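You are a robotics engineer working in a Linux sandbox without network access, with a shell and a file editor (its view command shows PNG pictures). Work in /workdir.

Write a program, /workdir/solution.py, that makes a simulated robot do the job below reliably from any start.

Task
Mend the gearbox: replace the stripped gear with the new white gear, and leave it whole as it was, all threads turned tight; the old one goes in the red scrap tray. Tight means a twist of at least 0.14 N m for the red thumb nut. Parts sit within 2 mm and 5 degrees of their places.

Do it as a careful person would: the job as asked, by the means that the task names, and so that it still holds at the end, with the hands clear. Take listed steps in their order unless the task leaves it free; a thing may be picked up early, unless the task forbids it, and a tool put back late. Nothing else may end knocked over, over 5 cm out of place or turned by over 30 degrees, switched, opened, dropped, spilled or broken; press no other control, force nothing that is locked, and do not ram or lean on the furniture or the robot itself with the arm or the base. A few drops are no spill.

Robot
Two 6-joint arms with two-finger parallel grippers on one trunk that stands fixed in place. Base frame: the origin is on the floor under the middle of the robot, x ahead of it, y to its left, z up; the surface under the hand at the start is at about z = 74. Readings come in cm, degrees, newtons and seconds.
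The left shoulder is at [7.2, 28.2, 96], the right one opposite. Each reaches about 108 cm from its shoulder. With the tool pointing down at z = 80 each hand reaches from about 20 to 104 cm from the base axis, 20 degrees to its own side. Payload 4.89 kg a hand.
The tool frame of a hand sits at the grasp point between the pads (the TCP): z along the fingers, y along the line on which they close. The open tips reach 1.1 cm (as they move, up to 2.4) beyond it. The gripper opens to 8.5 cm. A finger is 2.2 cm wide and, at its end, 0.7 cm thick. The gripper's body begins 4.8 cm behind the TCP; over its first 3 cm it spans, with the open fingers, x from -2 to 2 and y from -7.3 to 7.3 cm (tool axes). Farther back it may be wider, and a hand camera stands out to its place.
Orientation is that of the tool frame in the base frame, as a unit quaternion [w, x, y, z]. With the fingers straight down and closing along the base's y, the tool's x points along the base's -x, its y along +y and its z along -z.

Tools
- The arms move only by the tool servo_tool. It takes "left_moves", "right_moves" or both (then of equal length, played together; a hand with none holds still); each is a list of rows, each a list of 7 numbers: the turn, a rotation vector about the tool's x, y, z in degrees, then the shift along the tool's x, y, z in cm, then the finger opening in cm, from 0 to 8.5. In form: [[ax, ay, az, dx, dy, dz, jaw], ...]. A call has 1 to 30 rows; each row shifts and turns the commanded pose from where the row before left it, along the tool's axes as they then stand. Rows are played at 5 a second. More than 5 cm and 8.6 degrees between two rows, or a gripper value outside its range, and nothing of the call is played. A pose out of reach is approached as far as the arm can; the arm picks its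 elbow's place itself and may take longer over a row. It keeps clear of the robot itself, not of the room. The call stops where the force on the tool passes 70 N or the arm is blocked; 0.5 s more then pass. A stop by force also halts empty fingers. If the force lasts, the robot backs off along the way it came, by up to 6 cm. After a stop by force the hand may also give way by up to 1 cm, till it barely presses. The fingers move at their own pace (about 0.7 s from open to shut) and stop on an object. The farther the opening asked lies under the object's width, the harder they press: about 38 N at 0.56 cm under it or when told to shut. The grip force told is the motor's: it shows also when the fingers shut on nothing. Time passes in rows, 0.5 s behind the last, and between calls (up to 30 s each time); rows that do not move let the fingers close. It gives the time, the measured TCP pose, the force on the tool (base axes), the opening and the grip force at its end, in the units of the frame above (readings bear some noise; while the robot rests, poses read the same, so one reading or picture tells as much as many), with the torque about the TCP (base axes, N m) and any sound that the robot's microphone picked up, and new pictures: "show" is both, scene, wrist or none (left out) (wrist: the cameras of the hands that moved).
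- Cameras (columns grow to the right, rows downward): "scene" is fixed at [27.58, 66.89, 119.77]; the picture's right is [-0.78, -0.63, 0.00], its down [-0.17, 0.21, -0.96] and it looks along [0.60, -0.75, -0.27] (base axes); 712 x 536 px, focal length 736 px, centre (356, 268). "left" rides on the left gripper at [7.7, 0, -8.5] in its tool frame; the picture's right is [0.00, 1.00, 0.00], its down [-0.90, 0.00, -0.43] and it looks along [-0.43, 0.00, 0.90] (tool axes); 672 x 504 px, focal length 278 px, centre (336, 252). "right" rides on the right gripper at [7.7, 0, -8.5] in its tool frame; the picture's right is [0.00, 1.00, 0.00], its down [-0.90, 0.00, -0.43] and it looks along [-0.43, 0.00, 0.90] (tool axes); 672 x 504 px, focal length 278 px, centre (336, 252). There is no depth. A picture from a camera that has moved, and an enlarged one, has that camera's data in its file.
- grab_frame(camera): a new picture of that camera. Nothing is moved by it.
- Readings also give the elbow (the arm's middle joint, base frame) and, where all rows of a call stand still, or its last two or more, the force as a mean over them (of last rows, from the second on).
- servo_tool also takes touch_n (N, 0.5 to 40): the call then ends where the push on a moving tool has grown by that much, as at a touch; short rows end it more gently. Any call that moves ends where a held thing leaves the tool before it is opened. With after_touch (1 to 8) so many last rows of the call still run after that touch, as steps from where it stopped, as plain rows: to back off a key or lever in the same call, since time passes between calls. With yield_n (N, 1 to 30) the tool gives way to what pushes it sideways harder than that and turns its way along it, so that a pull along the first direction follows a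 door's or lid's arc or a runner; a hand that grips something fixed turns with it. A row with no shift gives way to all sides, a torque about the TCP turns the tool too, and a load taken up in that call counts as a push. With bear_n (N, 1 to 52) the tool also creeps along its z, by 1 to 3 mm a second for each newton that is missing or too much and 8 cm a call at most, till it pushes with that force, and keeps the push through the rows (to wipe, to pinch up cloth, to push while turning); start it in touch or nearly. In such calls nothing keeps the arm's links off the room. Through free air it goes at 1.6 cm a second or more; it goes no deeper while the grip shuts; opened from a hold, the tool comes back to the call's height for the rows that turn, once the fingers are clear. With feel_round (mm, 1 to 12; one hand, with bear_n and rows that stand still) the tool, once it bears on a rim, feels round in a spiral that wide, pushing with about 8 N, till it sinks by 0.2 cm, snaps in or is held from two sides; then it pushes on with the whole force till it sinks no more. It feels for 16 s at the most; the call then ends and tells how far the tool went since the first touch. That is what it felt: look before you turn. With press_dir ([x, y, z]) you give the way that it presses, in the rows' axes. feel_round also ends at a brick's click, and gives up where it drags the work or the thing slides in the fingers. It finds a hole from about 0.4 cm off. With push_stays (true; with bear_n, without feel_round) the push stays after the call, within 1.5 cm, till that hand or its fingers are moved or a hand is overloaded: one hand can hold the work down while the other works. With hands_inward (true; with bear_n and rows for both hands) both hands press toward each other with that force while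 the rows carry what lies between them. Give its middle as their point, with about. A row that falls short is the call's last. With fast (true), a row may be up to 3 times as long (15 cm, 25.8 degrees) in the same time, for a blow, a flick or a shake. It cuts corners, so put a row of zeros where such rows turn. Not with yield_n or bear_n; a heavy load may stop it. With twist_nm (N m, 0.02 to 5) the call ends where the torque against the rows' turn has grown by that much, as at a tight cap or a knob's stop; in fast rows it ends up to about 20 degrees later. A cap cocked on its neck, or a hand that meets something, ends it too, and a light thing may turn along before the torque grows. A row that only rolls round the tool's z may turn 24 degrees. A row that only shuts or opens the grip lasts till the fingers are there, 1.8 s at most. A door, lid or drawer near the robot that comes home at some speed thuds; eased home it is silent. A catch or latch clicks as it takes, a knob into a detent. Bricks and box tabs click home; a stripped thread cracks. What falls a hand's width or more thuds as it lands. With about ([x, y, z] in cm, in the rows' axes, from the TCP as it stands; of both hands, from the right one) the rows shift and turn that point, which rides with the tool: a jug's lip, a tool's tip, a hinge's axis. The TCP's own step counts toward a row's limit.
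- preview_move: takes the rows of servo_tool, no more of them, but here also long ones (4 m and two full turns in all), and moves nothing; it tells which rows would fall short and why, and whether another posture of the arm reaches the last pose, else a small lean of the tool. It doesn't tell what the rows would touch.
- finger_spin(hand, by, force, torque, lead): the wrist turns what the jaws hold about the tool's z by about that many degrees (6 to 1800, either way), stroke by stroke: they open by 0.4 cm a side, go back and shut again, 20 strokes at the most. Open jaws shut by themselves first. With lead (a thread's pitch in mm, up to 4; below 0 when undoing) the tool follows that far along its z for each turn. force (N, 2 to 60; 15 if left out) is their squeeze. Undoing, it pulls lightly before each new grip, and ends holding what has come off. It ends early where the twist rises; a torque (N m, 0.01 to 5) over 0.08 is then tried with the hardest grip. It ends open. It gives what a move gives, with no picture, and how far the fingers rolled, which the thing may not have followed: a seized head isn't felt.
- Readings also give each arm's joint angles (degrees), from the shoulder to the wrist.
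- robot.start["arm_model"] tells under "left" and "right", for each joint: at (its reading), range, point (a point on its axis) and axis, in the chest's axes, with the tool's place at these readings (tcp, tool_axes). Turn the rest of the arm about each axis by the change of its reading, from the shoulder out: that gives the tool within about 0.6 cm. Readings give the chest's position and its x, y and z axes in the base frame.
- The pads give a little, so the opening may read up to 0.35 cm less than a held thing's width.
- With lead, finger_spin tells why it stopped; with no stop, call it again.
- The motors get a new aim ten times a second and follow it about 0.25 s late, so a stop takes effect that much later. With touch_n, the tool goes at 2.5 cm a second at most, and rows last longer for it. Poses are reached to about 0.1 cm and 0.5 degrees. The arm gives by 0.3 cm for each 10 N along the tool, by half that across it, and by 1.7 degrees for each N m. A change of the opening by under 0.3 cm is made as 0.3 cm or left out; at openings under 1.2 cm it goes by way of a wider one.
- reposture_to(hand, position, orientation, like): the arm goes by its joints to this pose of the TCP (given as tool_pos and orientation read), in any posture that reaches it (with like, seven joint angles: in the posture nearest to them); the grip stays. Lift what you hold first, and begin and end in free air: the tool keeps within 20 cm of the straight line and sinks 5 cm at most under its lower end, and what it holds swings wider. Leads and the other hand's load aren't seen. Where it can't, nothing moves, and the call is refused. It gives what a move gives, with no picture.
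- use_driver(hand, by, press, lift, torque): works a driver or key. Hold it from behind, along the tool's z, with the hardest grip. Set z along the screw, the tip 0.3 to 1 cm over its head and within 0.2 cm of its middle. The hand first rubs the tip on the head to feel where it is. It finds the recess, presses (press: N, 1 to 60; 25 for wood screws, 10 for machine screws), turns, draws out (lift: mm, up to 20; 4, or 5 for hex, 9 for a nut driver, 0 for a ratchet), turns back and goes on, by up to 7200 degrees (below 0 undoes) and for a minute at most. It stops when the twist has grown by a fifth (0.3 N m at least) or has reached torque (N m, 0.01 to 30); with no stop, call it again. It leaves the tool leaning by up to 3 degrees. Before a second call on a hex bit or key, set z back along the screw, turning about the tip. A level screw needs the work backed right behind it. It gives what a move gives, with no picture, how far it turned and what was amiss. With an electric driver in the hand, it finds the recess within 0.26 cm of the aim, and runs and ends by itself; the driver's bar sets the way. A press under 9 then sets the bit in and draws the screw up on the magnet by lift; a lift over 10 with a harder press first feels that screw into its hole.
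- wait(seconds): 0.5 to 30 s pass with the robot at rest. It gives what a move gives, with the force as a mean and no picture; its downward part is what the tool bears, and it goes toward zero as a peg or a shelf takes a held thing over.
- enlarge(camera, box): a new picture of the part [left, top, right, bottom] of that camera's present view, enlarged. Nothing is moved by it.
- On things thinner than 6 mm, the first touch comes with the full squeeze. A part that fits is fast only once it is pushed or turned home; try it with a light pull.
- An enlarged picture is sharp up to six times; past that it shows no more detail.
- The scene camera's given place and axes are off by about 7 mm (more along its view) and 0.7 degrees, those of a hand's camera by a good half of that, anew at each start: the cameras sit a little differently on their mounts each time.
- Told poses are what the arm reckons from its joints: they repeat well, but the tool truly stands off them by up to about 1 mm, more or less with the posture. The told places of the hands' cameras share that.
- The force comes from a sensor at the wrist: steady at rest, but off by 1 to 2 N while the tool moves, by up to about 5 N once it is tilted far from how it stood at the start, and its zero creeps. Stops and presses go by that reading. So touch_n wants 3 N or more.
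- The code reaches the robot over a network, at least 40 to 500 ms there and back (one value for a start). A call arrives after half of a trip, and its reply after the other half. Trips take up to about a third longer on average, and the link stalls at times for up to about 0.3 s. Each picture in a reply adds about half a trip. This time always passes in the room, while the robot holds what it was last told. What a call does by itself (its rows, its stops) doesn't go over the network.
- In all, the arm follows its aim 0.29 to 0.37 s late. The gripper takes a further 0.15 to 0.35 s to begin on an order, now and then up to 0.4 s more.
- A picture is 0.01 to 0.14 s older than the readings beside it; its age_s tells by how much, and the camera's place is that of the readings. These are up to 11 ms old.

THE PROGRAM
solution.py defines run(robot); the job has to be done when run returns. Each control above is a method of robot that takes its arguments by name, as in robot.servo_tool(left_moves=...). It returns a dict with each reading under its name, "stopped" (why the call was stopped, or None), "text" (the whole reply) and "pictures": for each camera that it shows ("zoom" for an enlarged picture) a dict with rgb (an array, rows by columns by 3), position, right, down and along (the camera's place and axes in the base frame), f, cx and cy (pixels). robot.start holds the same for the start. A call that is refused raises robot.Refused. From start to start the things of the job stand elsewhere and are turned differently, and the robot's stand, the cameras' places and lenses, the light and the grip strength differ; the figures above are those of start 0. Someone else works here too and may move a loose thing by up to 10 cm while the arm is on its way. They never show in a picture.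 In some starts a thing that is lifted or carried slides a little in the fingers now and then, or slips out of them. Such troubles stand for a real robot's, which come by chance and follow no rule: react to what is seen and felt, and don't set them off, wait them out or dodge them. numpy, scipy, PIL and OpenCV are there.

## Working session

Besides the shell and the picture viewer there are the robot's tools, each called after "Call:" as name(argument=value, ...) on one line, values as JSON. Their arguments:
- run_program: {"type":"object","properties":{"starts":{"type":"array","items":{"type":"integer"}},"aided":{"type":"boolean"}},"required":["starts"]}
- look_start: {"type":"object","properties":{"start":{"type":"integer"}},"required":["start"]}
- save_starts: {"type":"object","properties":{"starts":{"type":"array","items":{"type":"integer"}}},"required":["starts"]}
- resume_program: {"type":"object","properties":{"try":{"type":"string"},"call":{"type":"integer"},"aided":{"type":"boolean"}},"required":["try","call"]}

Start 0 reads:
clock: 0.0
left_tool_pos: [69.79, 33.89, 104.77]
left_orientation: [0.0, 0.0, 1.0, 0.0]
left_wrist_force: [0.0, 0.0, 0.0]
left_wrist_torque: [0.0, 0.0, 0.0]
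left_opening: 8.5
left_grasp_force: 0.1
left_joint angles: [-4.8, 19.7, 0.0, 80.6, 100.3, 90.0, -4.8]
left_elbow: [20.31, 42.51, 136.0]
right_tool_pos: [57.36, -23.69, 112.38]
right_orientation: [0.0, 0.0, 1.0, 0.0]
right_wrist_force: [0.0, 0.0, 0.0]
right_wrist_torque: [0.0, 0.0, 0.0]
right_opening: 8.5
right_grasp_force: 0.1
right_joint angles: [5.4, 5.0, 0.0, 87.6, 92.5, 90.0, 5.4]
right_elbow: [9.61, -40.98, 138.3]
chest position: [0.01, -0.01, 95.99]
chest axes: [[1.0, 0.0, 0.0], [0.0, 1.0, 0.0], [0.0, 0.0, 1.0]]
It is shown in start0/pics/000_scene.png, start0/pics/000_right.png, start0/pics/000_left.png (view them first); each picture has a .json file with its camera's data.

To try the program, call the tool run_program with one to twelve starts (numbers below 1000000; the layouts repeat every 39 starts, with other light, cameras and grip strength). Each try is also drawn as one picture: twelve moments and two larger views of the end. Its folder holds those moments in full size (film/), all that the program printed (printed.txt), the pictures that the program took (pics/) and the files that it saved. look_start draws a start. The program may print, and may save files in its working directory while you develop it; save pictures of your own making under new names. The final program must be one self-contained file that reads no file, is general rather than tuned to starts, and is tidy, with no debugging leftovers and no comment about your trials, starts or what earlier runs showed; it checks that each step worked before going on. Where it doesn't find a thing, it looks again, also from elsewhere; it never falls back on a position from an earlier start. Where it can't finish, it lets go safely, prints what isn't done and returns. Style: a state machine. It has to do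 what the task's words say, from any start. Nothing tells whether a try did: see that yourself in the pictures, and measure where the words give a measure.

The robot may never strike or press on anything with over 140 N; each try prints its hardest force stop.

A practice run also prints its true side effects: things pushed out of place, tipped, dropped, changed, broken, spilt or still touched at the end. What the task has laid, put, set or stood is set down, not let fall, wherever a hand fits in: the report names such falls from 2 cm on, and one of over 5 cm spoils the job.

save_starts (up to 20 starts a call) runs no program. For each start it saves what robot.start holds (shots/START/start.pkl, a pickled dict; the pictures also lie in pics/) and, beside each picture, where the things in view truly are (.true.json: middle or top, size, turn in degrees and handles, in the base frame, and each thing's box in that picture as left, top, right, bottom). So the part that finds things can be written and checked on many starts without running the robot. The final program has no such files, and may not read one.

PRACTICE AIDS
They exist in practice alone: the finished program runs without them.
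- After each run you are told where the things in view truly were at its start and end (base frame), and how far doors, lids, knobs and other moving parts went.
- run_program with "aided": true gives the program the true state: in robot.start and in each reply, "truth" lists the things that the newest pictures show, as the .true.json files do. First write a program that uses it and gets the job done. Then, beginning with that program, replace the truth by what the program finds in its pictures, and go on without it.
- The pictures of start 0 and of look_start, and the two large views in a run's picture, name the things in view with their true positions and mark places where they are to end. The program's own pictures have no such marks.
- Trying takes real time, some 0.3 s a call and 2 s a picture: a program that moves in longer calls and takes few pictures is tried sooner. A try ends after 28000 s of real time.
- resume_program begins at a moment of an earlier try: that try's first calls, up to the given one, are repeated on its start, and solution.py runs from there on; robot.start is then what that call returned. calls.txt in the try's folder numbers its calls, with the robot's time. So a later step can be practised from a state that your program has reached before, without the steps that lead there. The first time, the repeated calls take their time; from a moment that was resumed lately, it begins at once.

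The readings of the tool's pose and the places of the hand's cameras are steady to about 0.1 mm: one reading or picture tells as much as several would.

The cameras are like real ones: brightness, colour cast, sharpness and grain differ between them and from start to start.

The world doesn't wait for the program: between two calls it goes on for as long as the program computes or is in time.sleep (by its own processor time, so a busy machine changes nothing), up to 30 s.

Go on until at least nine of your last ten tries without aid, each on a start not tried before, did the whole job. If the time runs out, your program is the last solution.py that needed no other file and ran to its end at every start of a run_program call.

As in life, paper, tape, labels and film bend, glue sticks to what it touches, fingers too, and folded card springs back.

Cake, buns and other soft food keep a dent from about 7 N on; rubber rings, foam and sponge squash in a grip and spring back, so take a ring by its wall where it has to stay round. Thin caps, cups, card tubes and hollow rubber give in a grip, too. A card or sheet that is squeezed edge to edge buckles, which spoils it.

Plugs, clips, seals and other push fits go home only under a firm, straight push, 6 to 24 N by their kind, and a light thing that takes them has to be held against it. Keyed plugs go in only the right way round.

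```bash
cd /workdir; ls -laR . | head -50; cat start0/pics/*.json; nproc; free -g; python3 -c "import cv2,numpy,scipy;print(cv2.__version__,numpy.__version__,scipy.__version__)"
```

```text
.:
total 16
drwxr-xr-x  4 agent agent 4096 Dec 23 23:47 .
drwxr-xr-x 22 root  root  4096 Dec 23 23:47 ..
drwxr-xr-x  2 agent agent 4096 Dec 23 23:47 pics
drwxr-xr-x  3 agent agent 4096 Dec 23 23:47 start0

./pics:
total 8
drwxr-xr-x 2 agent agent 4096 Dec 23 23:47 .
drwxr-xr-x 4 agent agent 4096 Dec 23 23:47 ..

./start0:
total 12
drwxr-xr-x 3 agent agent 4096 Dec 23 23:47 .
drwxr-xr-x 4 agent agent 4096 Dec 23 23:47 ..
drwxr-xr-x 2 agent agent 4096 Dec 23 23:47 pics

./start0/pics:
total 1312
drwxr-xr-x 2 agent agent   4096 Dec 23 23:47 .
drwxr-xr-x 3 agent agent   4096 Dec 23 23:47 ..
-rw-r--r-- 1 agent agent    187 Jan  1  1970 000_left.json
-rw-r--r-- 1 agent agent 374459 Jan  1  1970 000_left.png
-rw-r--r-- 1 agent agent    193 Jan  1  1970 000_right.json
-rw-r--r-- 1 agent agent 379390 Jan  1  1970 000_right.png
-rw-r--r-- 1 agent agent    196 Jan  1  1970 000_scene.json
-rw-r--r-- 1 agent agent 563782 Jan  1  1970 000_scene.png
{"position": [62.05, 33.98, 113.27], "right": [-0.0003, 1.0, -0.0002], "down": [0.9028, 0.0003, 0.43], "along": [0.43, 0.0, -0.9028], "f": 278.3, "cx": 336.0, "cy": 252.0, "age_s": 0.026}{"position": [49.57, -23.71, 120.93], "right": [-0.0004, 1.0, -0.0002], "down": [0.9032, 0.0005, 0.4293], "along": [0.4293, -0.0, -0.9032], "f": 278.3, "cx": 336.0, "cy": 252.0, "age_s": 0.041}{"position": [27.58, 66.89, 119.77], "right": [-0.778, -0.6282, 0.0], "down": [-0.1697, 0.2102, -0.9628], "along": [0.6048, -0.7491, -0.2702], "f": 736.3, "cx": 356.0, "cy": 268.0, "age_s": 0.075}2
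               total        used        free      shared  buff/cache   available
Mem:               3           0           3           0           0           3
Swap:              0           0           0
4.12.0 2.3.5 1.16.1
```

View /workdir/start0/pics/000_scene.png

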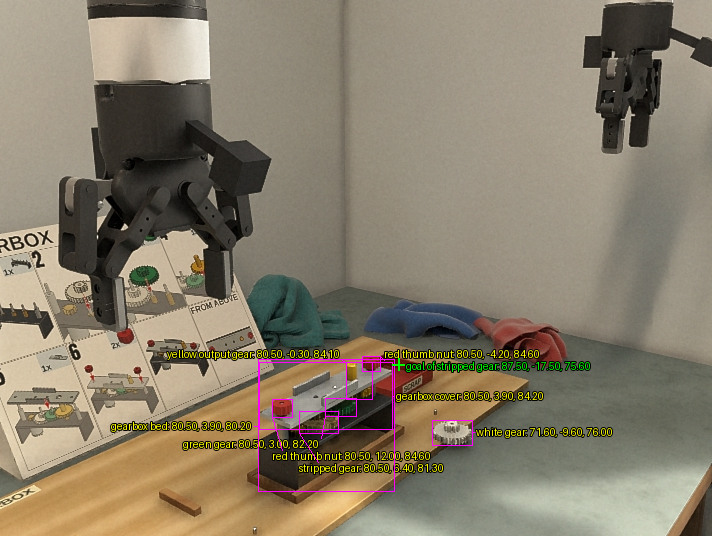

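View /workdir/start0/pics/000_right.png

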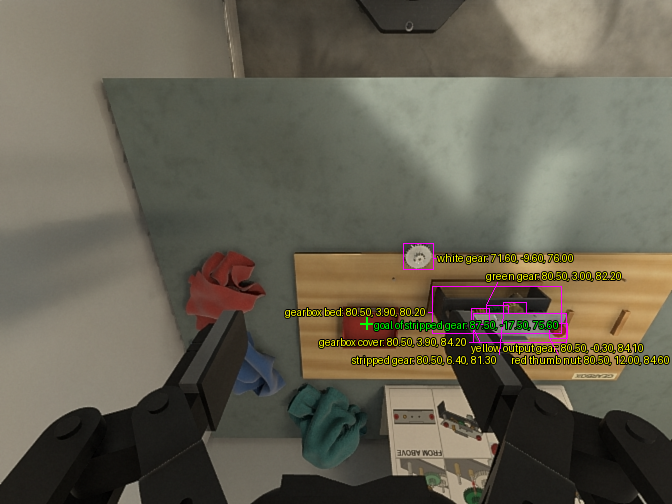

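View /workdir/start0/pics/000_left.png

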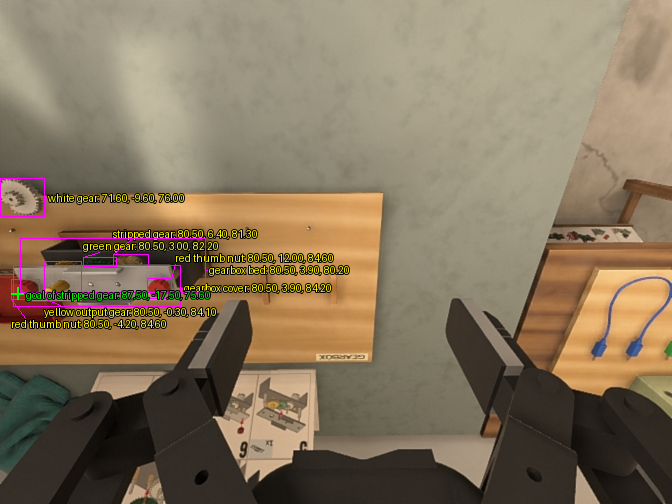

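Call:
save_starts(starts=[0,1,2,3,4,5,6,7,8,9,10,11,12,13,14,15,16,17,18,19])

```text
shots/0: start.pkl, pics/000_scene.true.json, pics/000_right.true.json, pics/000_left.true.json
shots/1: start.pkl, pics/000_scene.true.json, pics/000_right.true.json, pics/000_left.true.json
shots/2: start.pkl, pics/000_scene.true.json, pics/000_right.true.json, pics/000_left.true.json
shots/3: start.pkl, pics/000_scene.true.json, pics/000_right.true.json, pics/000_left.true.json
shots/4: start.pkl, pics/000_scene.true.json, pics/000_right.true.json, pics/000_left.true.json
shots/5: start.pkl, pics/000_scene.true.json, pics/000_right.true.json, pics/000_left.true.json
shots/6: start.pkl, pics/000_scene.true.json, pics/000_right.true.json, pics/000_left.true.json
shots/7: start.pkl, pics/000_scene.true.json, pics/000_right.true.json, pics/000_left.true.json
shots/8: start.pkl, pics/000_scene.true.json, pics/000_right.true.json, pics/000_left.true.json
shots/9: start.pkl, pics/000_scene.true.json, pics/000_right.true.json, pics/000_left.true.json
shots/10: start.pkl, pics/000_scene.true.json, pics/000_right.true.json, pics/000_left.true.json
shots/11: start.pkl, pics/000_scene.true.json, pics/000_right.true.json, pics/000_left.true.json
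shots/12: start.pkl, pics/000_scene.true.json, pics/000_right.true.json, pics/000_left.true.json
shots/13: start.pkl, pics/000_scene.true.json, pics/000_right.true.json, pics/000_left.true.json
shots/14: start.pkl, pics/000_scene.true.json, pics/000_right.true.json, pics/000_left.true.json
shots/15: start.pkl, pics/000_scene.true.json, pics/000_right.true.json, pics/000_left.true.json
shots/16: start.pkl, pics/000_scene.true.json, pics/000_right.true.json, pics/000_left.true.json
shots/17: start.pkl, pics/000_scene.true.json, pics/000_right.true.json, pics/000_left.true.json
shots/18: start.pkl, pics/000_scene.true.json, pics/000_right.true.json, pics/000_left.true.json
shots/19: start.pkl, pics/000_scene.true.json, pics/000_right.true.json, pics/000_left.true.json
```

```bash
cd /workdir; ls shots/0 shots/0/pics; cat shots/0/pics/000_scene.true.json; echo; python3 -c "
import pickle
d=pickle.load(open('shots/0/start.pkl','rb'))
for k,v in d.items():
    if k=='pictures':
        for c,p in v.items(): print(c,{a:(b if a!='rgb' else b.shape) for a,b in p.items()})
    else: print(k,repr(v))
"
```

```text
shots/0:
pics
start.pkl

shots/0/pics:
000_left.json
000_left.png
000_left.true.json
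000_right.json
000_right.png
000_right.true.json
000_scene.json
000_scene.png
000_scene.true.json
{"time_s": 0.0, "things": [{"name": "gearbox cover", "centre": [80.5, 3.9, 84.2], "size": [18.6, 4.8, 1.6], "yaw": -90.0, "tilt": 0, "foot_top_z": [83.4, 85.0], "box": [259, 362, 392, 429]}, {"name": "white gear", "centre": [71.6, -9.6, 76.0], "size": [5.0, 5.0, 1.7], "yaw": -30.0, "tilt": 0, "foot_top_z": [75.2, 76.9], "box": [432, 420, 472, 445]}, {"name": "green gear", "centre": [80.5, 3.0, 82.2], "size": [5.0, 5.0, 1.7], "yaw": -90.0, "tilt": 0, "foot_top_z": [81.4, 83.1], "box": [325, 398, 356, 416]}, {"name": "yellow output gear", "centre": [80.5, -0.3, 84.1], "size": [5.0, 5.0, 3.6], "yaw": -90.0, "tilt": 0, "foot_top_z": [82.3, 85.9], "box": [346, 362, 372, 399]}, {"name": "red thumb nut", "centre": [80.5, 12.0, 84.6], "size": [2.1, 2.1, 1.4], "yaw": -90.0, "tilt": 0, "foot_top_z": [83.9, 85.3], "box": [272, 399, 292, 417]}, {"name": "red thumb nut", "centre": [80.5, -4.2, 84.6], "size": [2.1, 2.1, 1.4], "yaw": -90.0, "tilt": 0, "foot_top_z": [83.9, 85.3], "box": [362, 356, 380, 371]}, {"name": "stripped gear", "centre": [80.5, 6.4, 81.3], "size": [5.0, 5.0, 1.7], "yaw": -90.0, "tilt": 0, "foot_top_z": [80.5, 82.2], "box": [299, 411, 338, 433]}, {"name": "red scrap tray", "top": [87.5, -17.5, 75.6], "size": [10.2, 8.2], "yaw": -90.0}, {"name": "gearbox bed", "centre": [80.5, 3.9, 80.2], "size": [18.6, 5.8, 10.0], "yaw": -90.0, "tilt": 0, "foot_top_z": [75.2, 85.2], "box": [258, 359, 394, 491]}]}
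stopped None
text 'clock: 0.0\nleft_tool_pos: [69.79, 33.89, 104.77]\nleft_orientation: [0.0, 0.0, 1.0, 0.0]\nleft_wrist_force: [0.0, 0.0, 0.0]\nleft_wrist_torque: [0.0, 0.0, 0.0]\nleft_opening: 8.5\nleft_grasp_force: 0.1\nleft_joint angles: [-4.8, 19.7, 0.0, 80.6, 100.3, 90.0, -4.8]\nleft_elbow: [20.31, 42.51, 136.0]\nright_tool_pos: [57.36, -23.69, 112.38]\nright_orientation: [0.0, 0.0, 1.0, 0.0]\nright_wrist_force: [0.0, 0.0, 0.0]\nright_wrist_torque: [0.0, 0.0, 0.0]\nright_opening: 8.5\nright_grasp_force: 0.1\nright_joint angles: [5.4, 5.0, 0.0, 87.6, 92.5, 90.0, 5.4]\nright_elbow: [9.61, -40.98, 138.3]\nchest position: [0.01, -0.01, 95.99]\nchest axes: [[1.0, 0.0, 0.0], [0.0, 1.0, 0.0], [0.0, 0.0, 1.0]]'
clock 0.0
left_tool_pos [69.79, 33.89, 104.77]
left_orientation [0.0, 0.0, 1.0, 0.0]
left_wrist_force [0.0, 0.0, 0.0]
left_wrist_torque [0.0, 0.0, 0.0]
left_opening 8.5
left_grasp_force 0.1
left_joint angles [-4.8, 19.7, 0.0, 80.6, 100.3, 90.0, -4.8]
left_elbow [20.31, 42.51, 136.0]
right_tool_pos [57.36, -23.69, 112.38]
right_orientation [0.0, 0.0, 1.0, 0.0]
right_wrist_force [0.0, 0.0, 0.0]
right_wrist_torque [0.0, 0.0, 0.0]
right_opening 8.5
right_grasp_force 0.1
right_joint angles [5.4, 5.0, 0.0, 87.6, 92.5, 90.0, 5.4]
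right_elbow [9.61, -40.98, 138.3]
chest position [0.01, -0.01, 95.99]
chest axes [[1.0, 0.0, 0.0], [0.0, 1.0, 0.0], [0.0, 0.0, 1.0]]
scene {'position': array([ 27.58,  66.89, 119.77]), 'right': array([-0.778 , -0.6282,  0.    ]), 'down': array([-0.1697,  0.2102, -0.9628]), 'along': array([ 0.6048, -0.7491, -0.2702]), 'f': 736.3, 'cx': 356.0, 'cy': 268.0, 'age_s': 0.075, 'rgb': (536, 712, 3)}
right {'position': array([ 49.57, -23.71, 120.93]), 'right': array([-4.e-04,  1.e+00, -2.e-04]), 'down': array([9.032e-01, 5.000e-04, 4.293e-01]), 'along': array([ 0.4293, -0.    , -0.9032]), 'f': 278.3, 'cx': 336.0, 'cy': 252.0, 'age_s': 0.041, 'rgb': (504, 672, 3)}
left {'position': array([ 62.05,  33.98, 113.27]), 'right': array([-3.e-04,  1.e+00, -2.e-04]), 'down': array([9.028e-01, 3.000e-04, 4.300e-01]), 'along': array([ 0.43  ,  0.    , -0.9028]), 'f': 278.3, 'cx': 336.0, 'cy': 252.0, 'age_s': 0.026, 'rgb': (504, 672, 3)}
arm_model {'left': {'at': [-4.79, 19.7, 0.0, 80.62, 100.31, 89.98, -4.81], 'range': [[-170.0, 170.0], [-95.0, 112.0], [0.0, 0.0], [2.0, 164.0], [-66.0, 273.0], [-170.0, 170.0], [-175.0, 175.0]], 'point': [[6.0, 42.0, 0.0], [7.15, 28.25, 0.0], [7.15, 28.25, 0.0], [20.34, 42.5, 40.01], [58.77, 45.72, 32.99], [59.83, 33.06, 32.99], [69.79, 33.89, 22.99]], 'axis': [[0.0, 0.0, -1.0], [-0.0835, 0.9965, 0.0], [0.0, 0.0, 0.0], [-0.0835, 0.9965, 0.0], [0.0835, -0.9965, 0.0], [0.9965, 0.0835, -0.0002], [0.0001, 0.0004, 1.0]], 'slides': [False, False, False, False, False, False, False], 'tcp': [69.79, 33.89, 8.78], 'tool_axes': [[-1.0, 0.0003, 0.0001], [0.0003, 1.0, -0.0004], [-0.0001, -0.0004, -1.0]]}, 'right': {'at': [5.4, 4.97, 0.0, 87.57, 92.52, 90.01, 5.41], 'range': [[-170.0, 170.0], [-95.0, 112.0], [0.0, 0.0], [2.0, 164.0], [-66.0, 273.0], [-170.0, 170.0], [-175.0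, 175.0]], 'point': [[6.0, -42.0, 0.0], [4.7, -28.26, 0.0], [4.7, -28.26, 0.0], [9.6, -40.96, 42.34], [48.59, -37.27, 40.6], [47.39, -24.63, 40.6], [57.34, -23.69, 30.6]], 'axis': [[0.0, 0.0, 1.0], [-0.0942, 0.9956, 0.0], [0.0, 0.0, 0.0], [-0.0942, 0.9956, 0.0], [0.0942, -0.9956, 0.0], [-0.9956, -0.0942, 0.0004], [-0.0004, -0.0002, -1.0]], 'slides': [False, False, False, False, False, False, False], 'tcp': [57.34, -23.69, 16.39], 'tool_axes': [[-1.0, 0.0001, 0.0004], [0.0001, 1.0, -0.0002], [-0.0004, -0.0002, -1.0]]}}
```

View /workdir/shots/0/pics/000_scene.png

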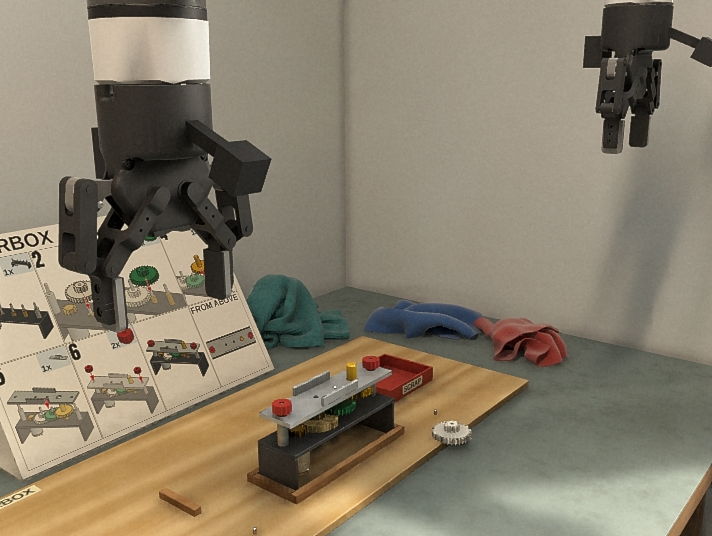

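Call:
save_starts(starts=[20,21,22,23,24,25])

```text
shots/20: start.pkl, pics/000_scene.true.json, pics/000_right.true.json, pics/000_left.true.json
shots/21: start.pkl, pics/000_scene.true.json, pics/000_right.true.json, pics/000_left.true.json
shots/22: start.pkl, pics/000_scene.true.json, pics/000_right.true.json, pics/000_left.true.json
shots/23: start.pkl, pics/000_scene.true.json, pics/000_right.true.json, pics/000_left.true.json
shots/24: start.pkl, pics/000_scene.true.json, pics/000_right.true.json, pics/000_left.true.json
shots/25: start.pkl, pics/000_scene.true.json, pics/000_right.true.json, pics/000_left.true.json
```

```bash
cd /workdir; cat > lay.py <<'E'
import json,glob,pickle,sys
for s in range(26):
    T={}
    for c in ['scene','left','right']:
        for t in json.load(open(f'shots/{s}/pics/000_{c}.true.json'))['things']:
            T[(t['name'],tuple(t.get('centre',t.get('top'))))]=t
    d=pickle.load(open(f'shots/{s}/start.pkl','rb'))
    print(s,d['left_tool_pos'],d['right_tool_pos'],d['pictures']['scene']['position'],d['pictures']['scene']['f'],d['pictures']['left']['f'],d['chest position'])
    for k,t in sorted(T.items()): print('    ',k,t['size'],t['yaw'])
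E
python3 lay.py
```

```text
0 [69.79, 33.89, 104.77] [57.36, -23.69, 112.38] [ 27.58  66.89 119.77] 736.3 278.3 [0.01, -0.01, 95.99]
     ('gearbox bed', (80.5, 3.9, 80.2)) [18.6, 5.8, 10.0] -90.0
     ('gearbox cover', (80.5, 3.9, 84.2)) [18.6, 4.8, 1.6] -90.0
     ('green gear', (80.5, 3.0, 82.2)) [5.0, 5.0, 1.7] -90.0
     ('red scrap tray', (87.5, -17.5, 75.6)) [10.2, 8.2] -90.0
     ('red thumb nut', (80.5, -4.2, 84.6)) [2.1, 2.1, 1.4] -90.0
     ('red thumb nut', (80.5, 12.0, 84.6)) [2.1, 2.1, 1.4] -90.0
     ('stripped gear', (80.5, 6.4, 81.3)) [5.0, 5.0, 1.7] -90.0
     ('white gear', (71.6, -9.6, 76.0)) [5.0, 5.0, 1.7] -30.0
     ('yellow output gear', (80.5, -0.3, 84.1)) [5.0, 5.0, 3.6] -90.0
1 [67.32, 35.83, 104.47] [55.68, -20.58, 106.95] [ 30.53  64.77 119.82] 703.0 278.3 [0.01, 0.01, 95.99]
     ('gearbox bed', (80.5, 3.9, 80.2)) [18.6, 5.8, 10.0] -90.0
     ('gearbox cover', (80.5, 3.9, 84.2)) [18.6, 4.8, 1.6] -90.0
     ('green gear', (80.5, 3.0, 82.2)) [5.0, 5.0, 1.7] -90.0
     ('red scrap tray', (87.5, -17.5, 75.6)) [10.2, 8.2] -90.0
     ('red scrap tray', (87.5, -17.5, 76.3)) [11.0, 9.0, 2.2] -90.0
     ('red thumb nut', (80.5, -4.2, 84.6)) [2.1, 2.1, 1.4] -90.0
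     ('red thumb nut', (80.5, 12.0, 84.6)) [2.1, 2.1, 1.4] -90.0
     ('stripped gear', (80.5, 6.4, 81.3)) [5.0, 5.0, 1.7] -90.0
     ('white gear', (78.1, -22.3, 76.0)) [5.0, 5.0, 1.7] 55.0
     ('yellow output gear', (80.5, -0.3, 84.1)) [5.0, 5.0, 3.6] -90.0
2 [63.9, 33.17, 109.76] [59.7, -22.09, 111.93] [  9.86  84.18 151.76] 736.3 278.3 [-0.0, 0.0, 96.0]
     ('gearbox bed', (70.5, 3.9, 80.2)) [18.6, 5.8, 10.0] -90.0
     ('gearbox cover', (70.5, 3.9, 84.2)) [18.6, 4.8, 1.6] -90.0
     ('green gear', (70.5, 3.0, 82.2)) [5.0, 5.0, 1.7] -90.0
     ('red scrap tray', (77.5, -17.5, 75.6)) [10.2, 8.2] -90.0
     ('red scrap tray', (77.5, -17.5, 76.3)) [11.0, 9.0, 2.2] -90.0Traceback (most recent call last):
  File "/workdir/lay.py", line 9, in <module>
    for k,t in sorted(T.items()): print('    ',k,t['size'],t['yaw'])
                                                 ~^^^^^^^^
KeyError: 'size'
```

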